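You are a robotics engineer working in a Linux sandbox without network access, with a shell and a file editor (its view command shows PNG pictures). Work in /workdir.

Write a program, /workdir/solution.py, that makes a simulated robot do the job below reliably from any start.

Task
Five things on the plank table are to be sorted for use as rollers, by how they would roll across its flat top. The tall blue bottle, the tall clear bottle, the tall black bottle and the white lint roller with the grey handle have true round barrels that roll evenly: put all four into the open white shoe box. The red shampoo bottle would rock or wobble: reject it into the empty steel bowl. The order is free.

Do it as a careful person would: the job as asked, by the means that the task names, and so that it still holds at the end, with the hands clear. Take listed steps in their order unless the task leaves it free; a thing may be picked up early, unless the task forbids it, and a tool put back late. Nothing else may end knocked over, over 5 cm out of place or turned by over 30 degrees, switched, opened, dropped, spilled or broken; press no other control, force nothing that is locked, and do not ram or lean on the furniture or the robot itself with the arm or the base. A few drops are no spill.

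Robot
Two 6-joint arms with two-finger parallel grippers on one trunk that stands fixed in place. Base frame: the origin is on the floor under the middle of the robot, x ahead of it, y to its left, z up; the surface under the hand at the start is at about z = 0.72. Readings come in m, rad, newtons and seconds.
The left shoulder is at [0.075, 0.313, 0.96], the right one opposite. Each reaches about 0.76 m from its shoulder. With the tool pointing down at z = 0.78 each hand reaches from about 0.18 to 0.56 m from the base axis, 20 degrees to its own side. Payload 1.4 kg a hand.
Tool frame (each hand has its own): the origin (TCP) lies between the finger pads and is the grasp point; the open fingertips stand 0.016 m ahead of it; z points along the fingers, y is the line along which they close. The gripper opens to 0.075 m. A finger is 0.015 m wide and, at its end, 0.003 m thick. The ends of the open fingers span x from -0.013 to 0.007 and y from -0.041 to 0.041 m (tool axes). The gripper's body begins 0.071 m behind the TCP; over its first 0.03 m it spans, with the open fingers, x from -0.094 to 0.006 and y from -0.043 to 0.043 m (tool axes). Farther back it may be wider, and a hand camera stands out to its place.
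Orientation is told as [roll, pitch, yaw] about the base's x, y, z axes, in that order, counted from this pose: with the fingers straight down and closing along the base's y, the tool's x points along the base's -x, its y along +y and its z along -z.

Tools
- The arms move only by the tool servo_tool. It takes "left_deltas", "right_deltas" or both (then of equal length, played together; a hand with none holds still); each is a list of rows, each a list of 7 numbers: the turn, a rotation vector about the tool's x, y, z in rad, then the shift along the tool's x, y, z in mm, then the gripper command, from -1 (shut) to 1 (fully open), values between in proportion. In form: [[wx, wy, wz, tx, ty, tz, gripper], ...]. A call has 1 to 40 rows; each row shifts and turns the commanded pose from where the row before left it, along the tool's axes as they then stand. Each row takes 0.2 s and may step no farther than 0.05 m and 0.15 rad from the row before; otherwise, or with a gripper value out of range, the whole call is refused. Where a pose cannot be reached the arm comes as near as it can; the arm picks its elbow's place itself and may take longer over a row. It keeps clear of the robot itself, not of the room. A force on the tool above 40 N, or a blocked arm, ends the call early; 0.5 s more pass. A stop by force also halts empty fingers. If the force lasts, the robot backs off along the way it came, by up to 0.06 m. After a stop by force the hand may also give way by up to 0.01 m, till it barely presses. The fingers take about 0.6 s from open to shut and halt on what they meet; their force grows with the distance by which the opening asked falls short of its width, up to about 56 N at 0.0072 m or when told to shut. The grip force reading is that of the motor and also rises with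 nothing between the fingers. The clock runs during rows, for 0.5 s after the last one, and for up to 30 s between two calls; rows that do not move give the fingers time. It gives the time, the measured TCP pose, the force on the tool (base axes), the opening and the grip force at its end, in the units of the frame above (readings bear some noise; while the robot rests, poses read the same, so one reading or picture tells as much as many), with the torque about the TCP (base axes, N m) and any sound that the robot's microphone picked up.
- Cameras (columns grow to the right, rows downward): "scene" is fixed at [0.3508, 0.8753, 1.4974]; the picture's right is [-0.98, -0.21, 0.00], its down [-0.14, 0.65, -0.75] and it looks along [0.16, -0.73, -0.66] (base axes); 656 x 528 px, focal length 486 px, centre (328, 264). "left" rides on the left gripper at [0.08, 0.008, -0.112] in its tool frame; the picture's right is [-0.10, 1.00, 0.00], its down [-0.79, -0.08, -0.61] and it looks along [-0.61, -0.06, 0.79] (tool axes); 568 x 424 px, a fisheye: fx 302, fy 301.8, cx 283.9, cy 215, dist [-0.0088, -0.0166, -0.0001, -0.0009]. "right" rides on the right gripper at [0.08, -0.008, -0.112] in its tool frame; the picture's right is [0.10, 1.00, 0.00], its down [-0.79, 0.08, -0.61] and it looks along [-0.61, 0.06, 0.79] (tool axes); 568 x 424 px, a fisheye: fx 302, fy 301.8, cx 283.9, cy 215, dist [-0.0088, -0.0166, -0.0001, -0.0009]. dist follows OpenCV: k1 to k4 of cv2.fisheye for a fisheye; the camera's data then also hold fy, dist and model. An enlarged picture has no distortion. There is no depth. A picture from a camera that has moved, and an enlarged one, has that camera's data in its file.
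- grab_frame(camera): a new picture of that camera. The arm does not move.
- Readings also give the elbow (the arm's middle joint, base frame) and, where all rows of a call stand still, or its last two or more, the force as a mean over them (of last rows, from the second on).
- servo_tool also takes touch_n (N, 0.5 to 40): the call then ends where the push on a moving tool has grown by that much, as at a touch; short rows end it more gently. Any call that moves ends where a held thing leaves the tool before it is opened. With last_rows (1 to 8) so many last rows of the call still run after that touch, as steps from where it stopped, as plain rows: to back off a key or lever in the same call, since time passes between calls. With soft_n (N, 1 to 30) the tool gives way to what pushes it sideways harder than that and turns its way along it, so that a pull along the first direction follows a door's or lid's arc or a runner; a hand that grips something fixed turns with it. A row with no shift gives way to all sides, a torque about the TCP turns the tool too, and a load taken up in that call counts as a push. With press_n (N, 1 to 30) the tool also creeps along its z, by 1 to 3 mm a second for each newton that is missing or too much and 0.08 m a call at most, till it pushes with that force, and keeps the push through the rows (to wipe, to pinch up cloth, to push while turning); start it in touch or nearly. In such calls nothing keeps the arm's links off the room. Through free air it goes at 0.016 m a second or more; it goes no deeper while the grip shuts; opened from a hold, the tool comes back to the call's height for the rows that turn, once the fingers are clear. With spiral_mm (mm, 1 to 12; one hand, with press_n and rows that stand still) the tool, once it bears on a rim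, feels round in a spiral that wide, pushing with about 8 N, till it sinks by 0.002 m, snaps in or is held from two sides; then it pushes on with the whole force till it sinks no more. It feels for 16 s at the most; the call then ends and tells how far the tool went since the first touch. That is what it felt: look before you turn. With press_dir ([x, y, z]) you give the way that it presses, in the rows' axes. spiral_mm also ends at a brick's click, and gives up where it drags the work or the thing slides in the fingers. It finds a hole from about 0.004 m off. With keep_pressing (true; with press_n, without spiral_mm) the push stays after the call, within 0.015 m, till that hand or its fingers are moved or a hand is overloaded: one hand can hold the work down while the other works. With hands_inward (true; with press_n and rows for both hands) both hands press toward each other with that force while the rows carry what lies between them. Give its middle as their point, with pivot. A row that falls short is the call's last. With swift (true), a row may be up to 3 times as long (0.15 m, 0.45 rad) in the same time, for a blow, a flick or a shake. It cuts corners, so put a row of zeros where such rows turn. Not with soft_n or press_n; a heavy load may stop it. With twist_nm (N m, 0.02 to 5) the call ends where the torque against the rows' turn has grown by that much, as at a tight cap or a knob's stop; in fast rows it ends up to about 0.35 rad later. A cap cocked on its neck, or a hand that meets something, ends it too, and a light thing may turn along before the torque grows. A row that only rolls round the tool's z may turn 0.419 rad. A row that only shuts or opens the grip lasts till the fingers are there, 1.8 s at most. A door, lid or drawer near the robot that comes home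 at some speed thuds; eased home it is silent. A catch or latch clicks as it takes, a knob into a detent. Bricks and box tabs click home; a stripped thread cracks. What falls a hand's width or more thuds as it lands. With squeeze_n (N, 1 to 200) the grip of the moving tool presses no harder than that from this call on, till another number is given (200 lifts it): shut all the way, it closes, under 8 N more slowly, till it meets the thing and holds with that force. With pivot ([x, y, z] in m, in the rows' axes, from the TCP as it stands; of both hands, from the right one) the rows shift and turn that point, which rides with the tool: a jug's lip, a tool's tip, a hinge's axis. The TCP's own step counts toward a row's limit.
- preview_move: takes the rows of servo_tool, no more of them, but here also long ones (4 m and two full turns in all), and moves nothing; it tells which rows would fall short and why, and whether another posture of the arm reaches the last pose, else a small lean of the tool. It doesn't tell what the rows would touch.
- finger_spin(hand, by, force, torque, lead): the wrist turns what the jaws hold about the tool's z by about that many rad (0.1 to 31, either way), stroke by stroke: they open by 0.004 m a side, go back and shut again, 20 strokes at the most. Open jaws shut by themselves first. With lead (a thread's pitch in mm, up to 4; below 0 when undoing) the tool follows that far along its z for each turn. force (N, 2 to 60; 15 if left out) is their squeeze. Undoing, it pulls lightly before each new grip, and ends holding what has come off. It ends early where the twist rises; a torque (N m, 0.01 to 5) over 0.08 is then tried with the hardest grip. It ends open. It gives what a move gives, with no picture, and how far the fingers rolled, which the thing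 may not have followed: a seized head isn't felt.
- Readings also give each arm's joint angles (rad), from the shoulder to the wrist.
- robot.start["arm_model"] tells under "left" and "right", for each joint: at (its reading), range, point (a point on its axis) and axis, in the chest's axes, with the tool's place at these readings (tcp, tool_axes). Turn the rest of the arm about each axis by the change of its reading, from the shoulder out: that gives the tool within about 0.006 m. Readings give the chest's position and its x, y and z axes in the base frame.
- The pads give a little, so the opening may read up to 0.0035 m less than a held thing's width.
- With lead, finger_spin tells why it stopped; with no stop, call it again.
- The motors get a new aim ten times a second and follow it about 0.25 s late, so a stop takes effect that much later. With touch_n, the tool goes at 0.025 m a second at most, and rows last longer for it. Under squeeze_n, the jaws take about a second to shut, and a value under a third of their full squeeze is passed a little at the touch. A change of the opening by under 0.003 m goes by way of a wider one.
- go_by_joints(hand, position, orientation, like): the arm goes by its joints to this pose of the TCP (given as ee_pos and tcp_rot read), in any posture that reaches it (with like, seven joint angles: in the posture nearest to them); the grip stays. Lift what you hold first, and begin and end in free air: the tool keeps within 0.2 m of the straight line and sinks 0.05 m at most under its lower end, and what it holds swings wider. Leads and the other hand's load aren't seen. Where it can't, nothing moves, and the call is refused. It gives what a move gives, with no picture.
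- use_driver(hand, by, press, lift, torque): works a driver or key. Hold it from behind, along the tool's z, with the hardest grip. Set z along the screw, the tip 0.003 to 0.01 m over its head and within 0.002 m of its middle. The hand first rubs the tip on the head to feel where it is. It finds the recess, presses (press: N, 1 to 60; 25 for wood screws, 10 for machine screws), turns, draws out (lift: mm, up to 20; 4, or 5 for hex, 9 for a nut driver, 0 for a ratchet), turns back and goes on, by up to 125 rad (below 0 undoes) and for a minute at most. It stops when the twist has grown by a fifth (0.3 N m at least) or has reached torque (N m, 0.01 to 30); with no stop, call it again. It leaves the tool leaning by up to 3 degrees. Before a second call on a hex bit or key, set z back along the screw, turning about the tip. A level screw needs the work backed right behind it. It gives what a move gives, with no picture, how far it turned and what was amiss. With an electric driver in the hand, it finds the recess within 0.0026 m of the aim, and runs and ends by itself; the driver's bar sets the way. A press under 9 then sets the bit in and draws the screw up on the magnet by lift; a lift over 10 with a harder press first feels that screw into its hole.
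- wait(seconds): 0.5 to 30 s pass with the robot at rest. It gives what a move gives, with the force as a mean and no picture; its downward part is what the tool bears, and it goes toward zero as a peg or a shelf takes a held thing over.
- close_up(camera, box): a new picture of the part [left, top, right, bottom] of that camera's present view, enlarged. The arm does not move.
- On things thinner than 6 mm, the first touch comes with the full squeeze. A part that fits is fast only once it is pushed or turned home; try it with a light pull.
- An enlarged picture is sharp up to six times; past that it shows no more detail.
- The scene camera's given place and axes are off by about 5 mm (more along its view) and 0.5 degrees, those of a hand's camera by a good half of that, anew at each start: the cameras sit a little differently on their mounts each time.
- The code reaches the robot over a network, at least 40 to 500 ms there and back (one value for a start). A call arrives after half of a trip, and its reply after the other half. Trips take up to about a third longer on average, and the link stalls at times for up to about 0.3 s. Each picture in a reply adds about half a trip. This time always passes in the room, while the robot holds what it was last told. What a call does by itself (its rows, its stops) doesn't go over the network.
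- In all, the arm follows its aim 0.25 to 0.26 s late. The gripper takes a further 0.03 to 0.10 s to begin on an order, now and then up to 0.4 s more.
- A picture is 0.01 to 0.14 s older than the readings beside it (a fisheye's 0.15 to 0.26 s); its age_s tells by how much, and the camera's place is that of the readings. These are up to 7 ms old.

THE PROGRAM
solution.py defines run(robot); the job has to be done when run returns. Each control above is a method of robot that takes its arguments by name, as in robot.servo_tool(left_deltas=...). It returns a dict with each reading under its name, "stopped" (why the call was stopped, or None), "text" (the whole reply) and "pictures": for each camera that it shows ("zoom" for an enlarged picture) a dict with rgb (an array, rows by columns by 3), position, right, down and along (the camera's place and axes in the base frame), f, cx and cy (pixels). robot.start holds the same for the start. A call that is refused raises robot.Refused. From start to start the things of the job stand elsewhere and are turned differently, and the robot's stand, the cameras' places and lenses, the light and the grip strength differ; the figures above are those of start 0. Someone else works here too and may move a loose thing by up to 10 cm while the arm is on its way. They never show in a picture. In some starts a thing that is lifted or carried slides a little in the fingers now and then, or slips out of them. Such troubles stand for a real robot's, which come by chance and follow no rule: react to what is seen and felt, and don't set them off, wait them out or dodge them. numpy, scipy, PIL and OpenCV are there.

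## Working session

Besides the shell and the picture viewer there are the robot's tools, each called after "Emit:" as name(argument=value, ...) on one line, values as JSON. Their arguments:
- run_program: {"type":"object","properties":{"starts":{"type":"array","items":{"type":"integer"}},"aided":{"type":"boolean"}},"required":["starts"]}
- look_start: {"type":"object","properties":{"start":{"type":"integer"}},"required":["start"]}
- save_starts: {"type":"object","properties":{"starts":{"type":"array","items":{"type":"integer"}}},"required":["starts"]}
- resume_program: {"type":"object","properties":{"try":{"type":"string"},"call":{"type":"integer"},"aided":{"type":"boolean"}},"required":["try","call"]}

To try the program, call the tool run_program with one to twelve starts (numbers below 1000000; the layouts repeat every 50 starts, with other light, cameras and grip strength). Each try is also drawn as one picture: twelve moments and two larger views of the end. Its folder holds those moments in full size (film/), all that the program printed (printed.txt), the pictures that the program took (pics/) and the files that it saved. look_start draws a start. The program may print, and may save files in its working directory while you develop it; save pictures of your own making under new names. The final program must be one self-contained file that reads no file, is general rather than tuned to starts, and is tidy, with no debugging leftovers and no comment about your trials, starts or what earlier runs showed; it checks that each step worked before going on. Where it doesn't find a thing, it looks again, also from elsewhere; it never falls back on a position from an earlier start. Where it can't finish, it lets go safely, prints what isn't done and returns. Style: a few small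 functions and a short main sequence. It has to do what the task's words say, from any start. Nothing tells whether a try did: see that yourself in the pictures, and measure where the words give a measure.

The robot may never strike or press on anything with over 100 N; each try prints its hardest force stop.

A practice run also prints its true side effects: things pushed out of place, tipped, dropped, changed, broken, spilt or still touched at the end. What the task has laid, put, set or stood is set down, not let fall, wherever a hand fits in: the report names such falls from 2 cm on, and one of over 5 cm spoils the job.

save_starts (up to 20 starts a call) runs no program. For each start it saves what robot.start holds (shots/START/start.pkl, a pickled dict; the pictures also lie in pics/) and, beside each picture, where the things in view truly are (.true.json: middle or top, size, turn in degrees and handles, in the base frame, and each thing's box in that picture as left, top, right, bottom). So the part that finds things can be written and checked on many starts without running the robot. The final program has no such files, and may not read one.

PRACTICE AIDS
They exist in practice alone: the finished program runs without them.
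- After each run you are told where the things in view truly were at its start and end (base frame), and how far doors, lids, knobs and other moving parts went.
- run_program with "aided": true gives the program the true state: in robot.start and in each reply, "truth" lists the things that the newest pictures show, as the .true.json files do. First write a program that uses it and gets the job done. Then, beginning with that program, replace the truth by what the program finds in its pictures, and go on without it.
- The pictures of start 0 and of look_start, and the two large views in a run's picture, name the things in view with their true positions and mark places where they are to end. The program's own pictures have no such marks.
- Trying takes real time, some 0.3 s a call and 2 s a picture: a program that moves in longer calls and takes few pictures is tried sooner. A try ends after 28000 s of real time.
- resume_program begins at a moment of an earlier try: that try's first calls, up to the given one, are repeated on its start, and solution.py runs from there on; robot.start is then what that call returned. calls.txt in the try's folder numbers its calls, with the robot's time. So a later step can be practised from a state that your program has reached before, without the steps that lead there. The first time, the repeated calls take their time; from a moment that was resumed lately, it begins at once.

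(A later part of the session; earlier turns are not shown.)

```bash
cd /workdir/dev; cat p3.py
```

```text
# ---------------------------------------------------------------- planning

ROOMY, GOOD, TIGHT = 0.024, 0.013, 0.006
BACK = 0.07


class Room:
    """How far each point of the work space is from the nearest of these balls."""

    LOW, CELLS, STEP, RANGE = np.array([0.1, -0.75, 0.7]), np.array([175, 300, 110]), 0.005, 0.075

    def __init__(self, balls, besides=None):
        self.gaps = besides.gaps.copy() if besides else np.full(self.CELLS, self.RANGE, np.float32)
        for *centre, radius in balls:
            low, high = (self.cell(np.array(centre) + side * (radius + self.RANGE)) for side in (-1, 1))
            x, y, z = (np.float32(self.LOW[k] + self.STEP * np.arange(low[k], high[k]) - centre[k]) ** 2 for k in range(3))
            part = self.gaps[tuple(map(slice, low, high))]
            np.minimum(part, np.sqrt(x[:, None, None] + y[:, None] + z) - np.float32(radius), out=part)

    def cell(self, points):
        return np.clip((points - self.LOW) / self.STEP + 0.5, 0, self.CELLS - 1).astype(int)

    def gap(self, points):
        return self.gaps[tuple(np.moveaxis(self.cell(points), -1, 0))]

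    def clearance(self, balls):
        return (self.gap(balls[..., :3]) - balls[..., 3]).min(-1)

    def ease(self, arm, joints, opening):
        """The margin that an arm has to things, to the table and to its joints' limits, in m."""
        balls = arm_balls(arm.base(), joints, opening)
        over_table = (balls[..., 2] - balls[..., 3]).min(-1) - TABLE
        return np.min([self.clearance(balls), 4 * over_table, 0.15 * slack(joints - arm.error[:6])], 0)


def grips_of(thing):
    """Tool poses in a thing's frame at which only the fingers touch it, and the opening that each needs."""
    heights, angles = grid(thing.holds, np.radians([-20, -5, 10, 25, 40, 55, 125, 140, 155, 170, 185])).T
    grips = shift(heights[:, None] * Z) @ turn(Y, np.pi / 2 + angles) @ shift(0.003 * X)
    hand = hand_balls(3)
    gaps = norm(apply(grips, hand[:, :3])[:, :, None] - thing.balls[:, :3]) - hand[:, 3:] - thing.balls[:, 3]
    clear = gaps.min((1, 2)) > GOOD
    return grips[clear], np.minimum(2 * thing.radius(heights[clear]) + 0.034, OPEN)


def rise(scene, thing, poses):
    """How far a thing goes straight up from these poses, or comes straight down to them."""
    return 0.06 + scene.within(middle(thing, poses), lambda vessel: vessel.length - 0.025)


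def access(scene, room, arm, thing, poses, grips, openings):
    """For each pose of a thing and each grip: the tool pose that best takes it there or leaves it, and its margin."""
    tools = poses[:, None, None] @ turn(Z, np.arange(0, 2 * np.pi, np.pi / 14)) @ grips[:, None]
    lifts = shift(rise(scene, thing, poses)[:, None, None] * np.linspace(0, 1, 3)[:, None] * Z)
    excused = 0.02 if np.array_equal(poses[0], thing.pose) else [0.008, 0.005, 0.001]
    free = (room.clearance(balls_of(thing, lifts @ poses[:, None])) + excused).min(-1)
    margins = np.where((slack(joints_for(arm.base(), tools)) > 0) & (free > 0)[:, None, None], free[:, None, None], -1)
    for grip, opening in enumerate(openings):
        pose, spin = np.nonzero(margins[:, grip] > 0)
        tool = tools[pose, grip, spin][:, None]
        joints = joints_for(arm.base(), np.concatenate([lifts[pose] @ tool, tool @ shift([[0, 0, -BACK / 2], [0, 0, -BACK]])], 1))
        margin = np.minimum(room.ease(arm, joints, opening).min(-1), np.minimum(free[pose], ROOMY))
        margins[pose, grip, spin] = margin - 0.001 * norm(joints[:, 0, 4:])
    best = margins.argmax(-1)
    return np.take_along_axis(tools, best[..., None, None, None], 2)[:, :, 0], margins.max(-1)


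def goals_for(scene, thing):
    """The poses that a thing may end in, and a small bonus for those that keep the box's handiest corner free."""
    vessel = scene.vessel(thing)
    if vessel.pose is None:
        raise Setback(f"the {vessel.name} is out of sight")
    if thing is scene.shampoo:
        spots = grid([-0.01, 0, 0.01], [-0.01, 0, 0.01], [FLOOR])
        return vessel.pose @ shift(spots), -0.3 * norm(spots[:, :2])
    x, y = vessel.half - thing.width - 0.018
    poses = vessel.pose @ shift(grid(np.linspace(-x, x, 11), np.linspace(-y, y, 4), [FLOOR]))
    corners = apply(vessel.pose, grid([-1, 1], [-1, 1], [0]) * [*vessel.half, 0])
    far = norm(poses[:, :3, 3] - corners[norm(corners - scene.arms[0].shoulder).argmin()])
    return poses, 0.02 * (far - far.max()) * (thing is not scene.roller)


def prospects(scene, thing, poses):
    """For each pose of a thing in its vessel: the least margin with which the others can then go in, one by one."""
    def margins(room, other, poses):
        return np.array([access(scene, room, arm, other, poses, *grips_of(other))[1].max(1) for arm in scene.arms])

    rest = [other for other in scene.undone() if other in scene.known(but=thing) and scene.vessel(other) is scene.vessel(thing)]
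    fixed = Room(np.vstack([balls_of(other, other.pose) for other in scene.known(but=thing) if other not in rest]))
    able, least = {other: margins(fixed, other, other.pose[None]) > TIGHT for other in rest}, np.full(len(poses), ROOMY)
    for number, pose in enumerate(poses):
        room = Room(balls_of(thing, pose), fixed)
        for other in rest:
            goals, bonus = goals_for(scene, other)
            margin = np.where(able[other], margins(room, other, goals), 0).max(0).clip(0, 0.018)
            best = (margin + bonus).argmax()
            least[number], room = min(least[number], margin[best]), Room(balls_of(other, goals[best]), room)
    return least


def stages_for(scene, thing):
    """Poses on the table close to where a thing is: standing, and if it lies now, lying turned every way."""
    near = np.arange(-2, 3)
    places = np.vstack([grid(near * 0.035, near * 0.035, np.arange(0, 2 * np.pi, np.pi / 8), [np.pi / 2]),
                        grid(near * 0.06, near * 0.06, [0], [0])]) + [*middle(thing)[:2], 0, 0]
    poses = resting(thing, places)
    outside = scene.within(places[:, :3], lambda vessel: 1) == 0
    natural = poses[:, 2, 2] > thing.pose[2, 2] - 0.5
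    return poses[outside & natural & scene.on_table(poses[:, :3, 3], 0.04) & scene.on_table(places, 0.06)]


def merit(margins, bonus):
    return np.where(margins > TIGHT, margins + bonus[:, None], -1)


def plan_for(scene, thing):
    """How to move a thing: (merit, arm, tool pose, opening, targets); targets() gives poses and a bonus for each.

    Where no grip both takes it up and sets it into its vessel, it is first put down handier on the table.
    """
    grips, openings = grips_of(thing)
    rooms = [scene.room(arm, thing) for arm in scene.arms]

    def reach(poses):
        tools, margins = zip(*(access(scene, room, arm, thing, poses, grips, openings) for room, arm in zip(rooms, scene.arms)))
        return np.array(tools), np.array(margins)

    def plan(margins, targets):
        margins = merit(np.minimum(now, margins), targets()[1]).max(1)
        arm, grip = np.unravel_index(margins.argmax(), margins.shape)
        return margins.max(), scene.arms[arm], tools[arm, 0, grip], openings[grip], targets

    tools, now = reach(thing.pose[None])
    goals, bonus = goals_for(scene, thing)
    last = reach(goals)[1]
    usable, outlook = last.max((0, 2)) > TIGHT, np.zeros(len(goals))
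    outlook[usable] = prospects(scene, thing, goals[usable])
    bonus = bonus + 1.5 * (np.minimum(outlook, 0.018) - 0.018)
    direct = plan(last, lambda: (goals_for(scene, thing)[0], bonus))
    if direct[0] > (GOOD if thing.pose[2, 2] < 0.9 else -0.5):
        return direct
    stages = stages_for(scene, thing)
    between = reach(stages)[1]
    onward = merit(np.minimum(between, merit(last, bonus - bonus.max()).max(1, keepdims=True)), np.zeros(len(stages))).max((0, 2))
    onward += bonus.max() - ROOMY - 0.02 * norm(middle(thing, stages) - middle(thing))
    staged = plan(between, lambda: (stages, onward))
    return staged if staged[0] > direct[0] + 0.004 else direct


def choose(scene, things):
    """The first of the things that has a good plan, else the one with the best; the roller goes in last if it can."""
    options = []
    for thing in things:
        if thing.pose is not None and scene.vessel(thing).pose is not None and (thing is not scene.roller or not options):
            plan = plan_for(scene, thing)
            options += [(thing, *plan)] * bool(plan[0] > -0.5)
            if plan[0] > GOOD:
                break
    return max(options, key=lambda option: option[1], default=None)


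def travel(scene, arm, end):
    """Go to a pose by the joints, bending the way round whatever stands between; a load keeps as straight a way as it can."""
    room, offsets, shares = scene.room(arm, scene.held), arm.error[:6], np.linspace(0, 1, 28)
    aim, start, goal = joints_for(arm.shoulder, np.array([arm.aim, arm.reading, arm.as_read(end)])) + offsets

    def joints(bends, s, first):
        waves = np.sin(np.pi * s[:, None] * [1, 2, 3])
        return first + s[:, None] * (goal - first) + waves @ bends.reshape(*bends.shape[:-1], 3, 6)

    def margins_and_detour(bends):
        way = joints(bends, shares, start)
        margins = room.ease(arm, way, max(arm.width, arm.opening))
        if not scene.held:
            return margins, 0
        poses = chain(arm.base(), way)[-1] @ scene.in_hand
        load, steps = balls_of(scene.held, poses), np.diff(poses[..., :3, :], axis=-3)
        height = (load[..., 2] - load[..., 3]).min(-1) - TABLE
        detour = norm(steps[..., 3]).sum(-1) + 0.25 * norm(steps[..., 2]).sum(-1) + 2 * height.mean(-1)
        return np.min([margins, room.clearance(load), height + 0.01], 0), detour

    def score(bends, _):
        margins, detour = margins_and_detour(bends)
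        return -((1 - margins / 0.04).clip(0) ** 3).sum(-1) - 7 * detour - 0.04 * dot(bends / scale, bends / scale)

    def keeps(margin):
        """Whether the way keeps this margin, but for the stretches where it leaves or enters a tighter spot."""
        now, gain = margins_and_detour(bends)[0], 0.4 * margin * apart(arm.pose(), end) / 0.1
        return (now + 0.003 >= np.minimum(np.minimum(now[0] + gain * shares, now[-1] + gain * shares[::-1]), margin)).all()

    bends, scale = np.zeros(18), np.outer([1, 0.5, 0.25], [0.15, 0.2, 0.25, 0.3, 0.25, 0.2]).ravel()
    for wanted in (0.032, 0.026, 0.02, 0.015, 0.01):
        if not keeps(wanted):
            bends = climb(score, np.vstack([bends, RANDOM.normal(size=(500, 18)) * scale]), 0.4 * np.diag(scale), 6, 24)
    margins = margins_and_detour(bends)[0]
    if margins.min() < min(0.003, margins[[0, -1]].min() - 0.003):
        raise Setback(f"the {arm.name} arm finds no free way")
    arm.follow(lambda s: chain(arm.shoulder, joints(bends, s, aim) - offsets)[-1])
```

```bash
cd /workdir/dev; cat p4.py; cat mk.py build.py hack.py
```

```text
# ---------------------------------------------------------------- the job

LOOKOUTS = [(0.28, 0.28, 1.07, -0.57, 0.45), (0.39, 0.17, 1.12, -0.1, 0.65), (0.37, 0.38, 1.07, -0.7, 0.65)]
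ROUNDS = 18
SLACK = 0.018  # so much of a command the joints' friction swallows when the arm turns back


def go_to_lookout(scene, number):
    x, y, z, heading, lean = LOOKOUTS[number]
    for arm in scene.arms:
        if arm.lookout != number:
            arm.opening = OPEN
            travel(scene, arm, shift([x, y * arm.side, z]) @ turn(Z, 0.14 + heading * arm.side) @ turn(Y, np.pi - lean))
            arm.lookout = number


def survey(scene, first):
    """Look over the table with the hands clear, from this lookout; from the others too if something is missing."""
    for number in np.roll(range(len(LOOKOUTS)), -first):
        go_to_lookout(scene, number)
        scene.look()
        if len(scene.known()) == len(scene.things):
            break
    scene.find_clutter(scene.views)
    go_to_lookout(scene, 0)


def look_again(scene, needed):
    """Look, and give up the step if something has been moved since it was planned."""
    before = {thing: ends(thing) for thing in scene.known(but=scene.held)}
    scene.look()
    for thing, points in before.items():
        if thing is needed if thing.pose is None else norm(ends(thing) - points).max() > 0.018:
            raise Setback(f"the {thing.name} is not where it was")


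def let_go(scene, arm, opening):
    scene.held = None
    arm.grip(opening)
    arm.glide(shift(SLACK * Z) @ arm.aim @ shift(-BACK * Z))


def reach_for(scene, arm, thing, grip):
    """Bring the open fingers round a thing. Each pass shows the lag to allow for in the next; the first stops short."""
    lag = np.zeros(6)
    for short, tolerance in ((0.6 * BACK, 0), (0, 0.004), (0, 0.005), (0, 0.008)):
        for back in (BACK, short):
            arm.head_for(thing.pose @ grip @ shift(-back * Z), lag)
        lag = arm.lag()
        if tolerance:
            look_again(scene, thing)
        if apart(arm.pose(), thing.pose @ grip) < tolerance:
            return
    raise Setback(f"the {arm.name} hand doesn't get to the {thing.name}")


def take(scene, arm, thing, tool, opening):
    grip, arm.opening = invert(thing.pose) @ tool, opening
    travel(scene, arm, tool @ shift(-BACK * Z))
    look_again(scene, thing)
    try:
        reach_for(scene, arm, thing, grip)
        arm.grip(0)
        if abs(arm.width + 0.002 - 2 * thing.radius(grip[2, 3])) > 0.009:
            raise Setback(f"the fingers missed the {thing.name}")
    except Setback:
        let_go(scene, arm, opening)
        raise
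    scene.hold(arm, thing)
    arm.glide(shift((rise(scene, thing, thing.pose) + SLACK) * Z) @ arm.aim)


def set_down(scene, arm, tool, height):
    """Lower the held thing in stages, each making up for the last one's lag, then in short steps till it bears."""
    def over():
        return arm.pose()[2, 3] - tool()[2, 3]

    for stage, look in ((height - 0.02, False), (0.045, True), (0.016, False)):
        if over() > stage + 0.004 and arm.head_for(shift(stage * Z) @ tool(), arm.lag(), touch_n=20):
            raise Setback(f"the {scene.held.name} has met something")
        if look:
            look_again(scene, scene.vessel(scene.held))
    lag = arm.lag()
    while over() > -0.02 and (arm.lag() - lag)[5] < 0.016:
        before = over()
        arm.glide(shift(-0.006 * Z) @ arm.aim)
        arm.check_hold()
        if before - over() < 0.0025 and over() < 0.014:
            return
    raise Setback(f"the {scene.held.name} doesn't come to rest")


def put(scene, arm, thing, opening, targets):
    """Carry the held thing over the best of the target poses and set it down there."""
    def tool():
        return targets()[0][best] @ spin @ invert(scene.in_hand)

    scene.look()
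    poses, bonus = targets()
    tools, margins = access(scene, scene.room(arm, thing), arm, thing, poses, invert(scene.in_hand)[None], [opening])
    best = merit(margins, bonus).argmax()
    if margins[best, 0] <= TIGHT:
        raise Setback(f"there is no room for the {thing.name}")
    spin, height = invert(poses[best]) @ tools[best, 0] @ scene.in_hand, rise(scene, thing, poses[best])
    hover = shift(height * Z) @ tool()
    travel(scene, arm, hover)
    look_again(scene, scene.vessel(thing))
    if apart(hover, shift(height * Z) @ tool()) > 0.03:
        raise Setback(f"the {thing.name} has shifted in the fingers")
    try:
        set_down(scene, arm, tool, height)
    except Setback:
        arm.glide(shift((hover[2, 3] - arm.pose()[2, 3] + SLACK) * Z) @ arm.aim)
        raise
    pose = targets()[0][best] @ spin
    let_go(scene, arm, opening)
    scene.place(thing, pose)


def move(scene, thing, _, arm, tool, opening, wanted):
    """Take a thing to its vessel, or to a handier pose on the table; failing that, back onto the table."""
    spare = stages_for(scene, thing)
    back = spare, -0.1 * apart(spare, thing.pose) + 0.01 * spare[:, 2, 2]
    try:
        take(scene, arm, thing, tool, opening)
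        for targets in [wanted] * 4 + [lambda: back] * 3:
            try:
                return put(scene, arm, thing, opening, targets)
            except Setback as setback:
                print(setback)
                arm.check_hold()
        arm.glide(shift((TABLE - middle(thing)[2]) * Z) @ arm.aim, touch_n=20)
        let_go(scene, arm, opening)
    finally:
        if scene.held:
            scene.held = thing.pose = None
            scene.look()


def run(robot):
    scene, idle = Scene(robot), 0
    for rounds_left in range(ROUNDS, -1, -1):
        try:
            survey(scene, idle)
            if not scene.undone() or not rounds_left or idle == len(LOOKOUTS):
                break
            plan = choose(scene, scene.undone())
            idle = 0 if plan else idle + 1
            if plan:
                move(scene, *plan)
        except (Setback, robot.Refused) as setback:
            print(setback)
    left = [thing.name for thing in scene.undone()]
    print("Not done: " + ", ".join(left) if left else "All five things are sorted.")
import sys
from build import build
src=build()
if 'clean' not in sys.argv: src+=open('/workdir/dev/wrap.py').read()
for f in sys.argv[1:]:
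    if f.endswith('.py'): src+=open(f).read()
open('/workdir/solution.py','w').write(src)
import os
def build():
    src=''.join(open(f'/workdir/dev/{p}.py').read() for p in('p1','p2','p3','p4') if os.path.exists(f'/workdir/dev/{p}.py'))
    open('/workdir/dev/sol.py','w').write(src)
    return src


# ---- practice only: lay down or drop a thing once
_HACK={136:('lay','clear bottle'),49:('tip','red shampoo bottle'),3:('drop','clear bottle'),101:('drop','red shampoo bottle'),58:('lay','blue bottle')}
_put=put
def put(scene,arm,thing,opening,targets):
    yaw=[round(o['yaw']) for o in scene.robot.start['truth'] if o['name']=='lint roller'][0]
    how,name=_HACK.get(yaw,(None,None))
    if name!=thing.name or _LOG.get('hacked'): return _put(scene,arm,thing,opening,targets)
    _LOG['hacked']=1;_say('HACK',how,name)
    if how=='lay':
        near=np.arange(-4,5);places=grid(near*.03,near*.03,np.arange(0,2*np.pi,np.pi/8),[np.pi/2])+[*middle(thing)[:2],0,0]
        poses=resting(thing,places);ok=(scene.within(places[:,:3],lambda v:1)==0)&scene.on_table(poses[:,:3,3],.05)&scene.on_table(places,.07)
        poses=poses[ok];return _put(scene,arm,thing,opening,lambda:(poses,-.01*norm(middle(thing,poses)-middle(thing))))
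    if how=='tip':
        arm.glide(nudge(arm.aim,np.array([0,.5,0,.09,-.03,-.03])));arm.grip(OPEN);arm.glide(shift(.04*Z)@arm.aim);arm.grip(0);raise Setback('hack tip')
    global set_down
    keep=set_down
    def set_down(scene,arm,tool,height):
        arm.glide(nudge(arm.aim,np.array([.3,0,0,0,0,.01])));arm.grip(opening);arm.grip(0);raise Setback('hack drop')
    try: _put(scene,arm,thing,opening,targets)
    finally: set_down=keep
```

```bash
cd /workdir/dev; mkdir -p old4; cp p1.py p2.py p3.py p4.py old4/; awk 'length>120{print FILENAME":"FNR": "length}' p1.py p2.py p3.py p4.py; cat wrap.py; cat smoke.py; python3 -m pyflakes sol.py 2>&1 | head; ls ../runs | tail -20
```

```text
p1.py:207: 121
p1.py:316: 125
p1.py:376: 133
p1.py:381: 132
p2.py:32: 122
p2.py:65: 123
p2.py:136: 122
p2.py:153: 124
p2.py:180: 121
p2.py:240: 126
p2.py:262: 127
p2.py:268: 122
p2.py:286: 122
p2.py:316: 136
p2.py:377: 126
p3.py:18: 123
p3.py:63: 130
p3.py:90: 128
p3.py:127: 128
p3.py:146: 130
p3.py:156: 122
p3.py:165: 126
p3.py:191: 123


# ================================================================ DEV LOGGING
import pickle, time, sys, copy
_NAMES={'blue bottle':'empty blue bottle','black bottle':'empty black bottle','clear bottle':'empty clear bottle','steel bowl':'bright steel rinse bowl'}
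_LOG={'n':0,'truth':{}}
def _state(sc):
    return dict(poses={t.name:None if t.pose is None else t.pose.copy() for t in sc.things},
        mounts={m.name:{k:copy.deepcopy(v) for k,v in vars(m).items() if k!='robot'} for m in sc.mounts},
        held=sc.held and sc.held.name,holder=sc.holder and sc.holder.name,in_hand=sc.in_hand,clutter=sc.clutter,table=sc.table,cov=sc.cov.copy(),
        last={t.name:v for t,v in sc.last_seen.items()})
class _Robot:
    def __init__(s,r): s.r=r; s.start=r.start; s.Refused=r.Refused; s.t=0; s.pics={}
    def __getattr__(s,k):
        def call(**kw):
            out=getattr(s.r,k)(**kw); s.t=out.get('t',s.t)
            for o in out.get('truth') or []: _LOG['truth'][o['name']]=o
            s.pics.update(out.get('pictures') or {})
            if k=='servo_tool':
                h='left' if 'left_deltas' in kw else 'right'
                _LOG.setdefault('calls',[]).append((out['t'],h,len(kw[h+'_deltas']),kw.get('touch_n'),out[h+'_ee_pos'],out[h+'_gripper_width'],out[h+'_wrist_force'],out['stopped'],out['text']))
                if 'out of reach' in out['text']: _say('REACH',[l for l in out['text'].split('\n') if 'out of reach' in l][0][:250])
                if out['stopped'] and 'as much as was asked' not in out['stopped']: _say('STOP',out['stopped'])
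            return out
        return call
def _say(*a):
    with open('dev.txt','a') as f: print('%5.1f'%_LOG['robot'].t,*a,file=f)
_look=Scene.look
def _look2(sc):
    before=_state(sc);_LOG['truth']={};t0=time.process_time();_look(sc);n=_LOG['n'];_LOG['n']+=1
    tag=sys._getframe(1).f_code.co_name
    if tag=='look_again': tag=sys._getframe(2).f_code.co_name
    pickle.dump(dict(tag=tag,before=before,after=_state(sc),pics=dict(sc.robot.pics),truth=_LOG['truth']),open('look%02d.pkl'%n,'wb'))
    out=[]
    for t in sc.things:
        o=_LOG['truth'].get(_NAMES.get(t.name,t.name))
        if t.pose is None: out.append(t.name[:3]+' ---');continue
        sc.cover(sc.views,[t]);sh,m=tally(sc.views,t,t.pose,.003)
        e='%d,%d,%d'%tuple((middle(t)-o['centre'])*1000) if o else '%d,%d,%d'%tuple(middle(t)*1000)
        out.append('%s %s %.1f/%d'%(t.name[:3],e,sh,100*m/max(sh,1e-6)))
    _say('L%02d'%n,tag[:6],'%.0fs'%(time.process_time()-t0),'|'.join(out))
Scene.look=_look2
_move=move
def move(sc,thing,m,arm,tool,opening,stages):
    g=invert(thing.pose)@tool;_LOG['mv']=_LOG.get('mv',0)+1
    if _LOG['mv']>11: raise _Abort()
    _say('MOVE',thing.name,arm.name,'merit %.0f'%(m*1000),'h %.3f'%g[2,3],'gamma %.0f'%np.degrees(np.arctan2(-g[2,2],-g[2,0])),'staged' if len(stages()[0]) not in (9,44) else '')
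    return _move(sc,thing,m,arm,tool,opening,stages)
_reach_for=reach_for
def reach_for(sc,arm,thing,grip):
    _reach_for(sc,arm,thing,grip);g=thing.pose@grip
    _say('GRASP off',(1000*(invert(g)@arm.pose())[:3,3]).round(1),'rot %.0f'%(1000*norm(twist_between(g,arm.pose())[:3])))
_follow=Arm.follow
def _follow2(arm,way,**k):
    f=sys._getframe(1)
    if f.f_code.co_name=='travel':
        m=f.f_locals['margins']*1000
        if m[3:-3].min()<20: _say('TRAVEL',f.f_back.f_code.co_name,arm.name[0],' '.join('%d'%x for x in m[[0,2,4,7,10,13,16,19,22,25,27]]),'min %d'%m.min())
    return _follow(arm,way,**k)
Arm.follow=_follow2
_let_go=let_go
def let_go(sc,arm,opening):
    if sc.held: P=arm.pose()@sc.in_hand;_say('RELEASE',sc.held.name,'at',(P[:3,3]*1000).round(),'tilt %.1f'%np.degrees(np.arccos(P[2,2])),'w',arm.width)
    return _let_go(sc,arm,opening)
_init=Setback.__init__
def _init2(s,*a):
    _say('SETBACK',*a);_init(s,*a);_LOG['sb']=_LOG.get('sb',0)+1
    if _LOG['sb']>9: raise _Abort()
class _Abort(BaseException): pass
Setback.__init__=_init2
_run=run
def run(robot):
    _LOG['robot']=_Robot(robot);t0=time.time()
    pickle.dump(robot.start,open('start.pkl','wb'))
    try: _run(_LOG['robot'])
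    except _Abort: print('DEV ABORT')
    finally:
        pickle.dump(_LOG.get('calls'),open('calls.pkl','wb'));_say('END real %.0fs cpu %.0fs'%(time.time()-t0,time.process_time()))
# runs solution.py against a kinematic stand-in (no pictures: looks take the model as it is)
from util import *
import os,runpy,tempfile
from scipy.spatial.transform import Rotation as Ro
R='/workdir/runs/'+(sys.argv[1] if sys.argv[1:] else '014_start53');start=pickle.load(open(R+'/start.pkl','rb'));L=pickle.load(open(R+'/look00.pkl','rb'))
os.chdir(tempfile.mkdtemp());src=open('/workdir/solution.py').read();G={'__name__':'sol'};exec(compile(src,'solution.py','exec'),G)
class M: pass
S=M();S.__dict__.update(G);SC=[]
class Robot:
    Refused=KeyError
    def __init__(s): s.start=start;s.P={n:S.read_pose(start,n) for n in('left','right')};s.w=dict(left=.075,right=.075);s.t=0
    def out(s):
        o=dict(t=s.t,stopped=None,text='',truth=list(L['truth'].values()))
        for n,P in s.P.items(): o.update({n+'_ee_pos':P[:3,3].tolist(),n+'_tcp_rot':Ro.from_matrix(P[:3,:3]@np.diag([-1,1,-1])).as_euler('xyz'),n+'_gripper_width':s.w[n],n+'_wrist_force':[0,0,0]})
        return o
    def grab_frame(s,camera): return dict(s.out(),pictures={camera:L['pics'][camera]})
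    def servo_tool(s,touch_n=None,**k):
        (n,rows),=k.items();n=n[:-7];sc=SC[0] if SC else None;assert 1<=len(rows)<=40
        for r in rows:
            assert np.linalg.norm(r[:3])<=.15 and np.linalg.norm(r[3:6])<=50 and abs(r[6])<=1
            P=s.P[n]@S.shift(np.array(r[3:6])/1000)@S.turn(np.array(r[:3]));s.t+=.2
            if sc and sc.held and sc.holder.name==n:
                a=sc.holder;a.reading=P;T=a.pose()@sc.in_hand;low=(T[2,3]+(sc.held.heights*T[2,2]-sc.held.radii*np.sqrt(max(1-T[2,2]**2,0))).min())
                P=S.shift(max(.722-low,0)*S.Z)@P
            s.P[n]=P;s.w[n]=(r[6]+1)*.0375
        if s.w[n]==0:
            a=[a for a in sc.arms if a.name==n][0];p=a.pose()[:3,3]
            t=sc.held or min(sc.jobs,key=lambda t:S.norm(S.balls_of(t,t.pose)[:,:3]-p).min());s.w[n]=2*t.radius((S.invert(sc.in_hand)[2,3] if sc.held else S.apply(S.invert(t.pose),p[None])[0,2]))-.002
        return s.out()
real=S.Scene.take_in
def take_in(sc,views):
    if not SC: SC.append(sc);real(sc,views)
    sc.correct(0*sc.moved)
S.Scene.take_in=take_in;fc=S.Scene.find_clutter
S.Scene.find_clutter=lambda sc,v:None if len(sc.clutter) else fc(sc,v)
G['run'](Robot())
if os.path.exists('dev.txt'): os.system(r'grep -v " L[0-9]\|GRASP" dev.txt')
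python3.13: No module named pyflakes
013_start16
013_start18
013_start19
013_start24
013_start25
013_start28
014_start53
014_start55
014_start56
014_start57
014_start59
014_start60
014_start62
014_start69
016_start3
016_start5
016_start6
016_start69
016_start7
016_start9
```

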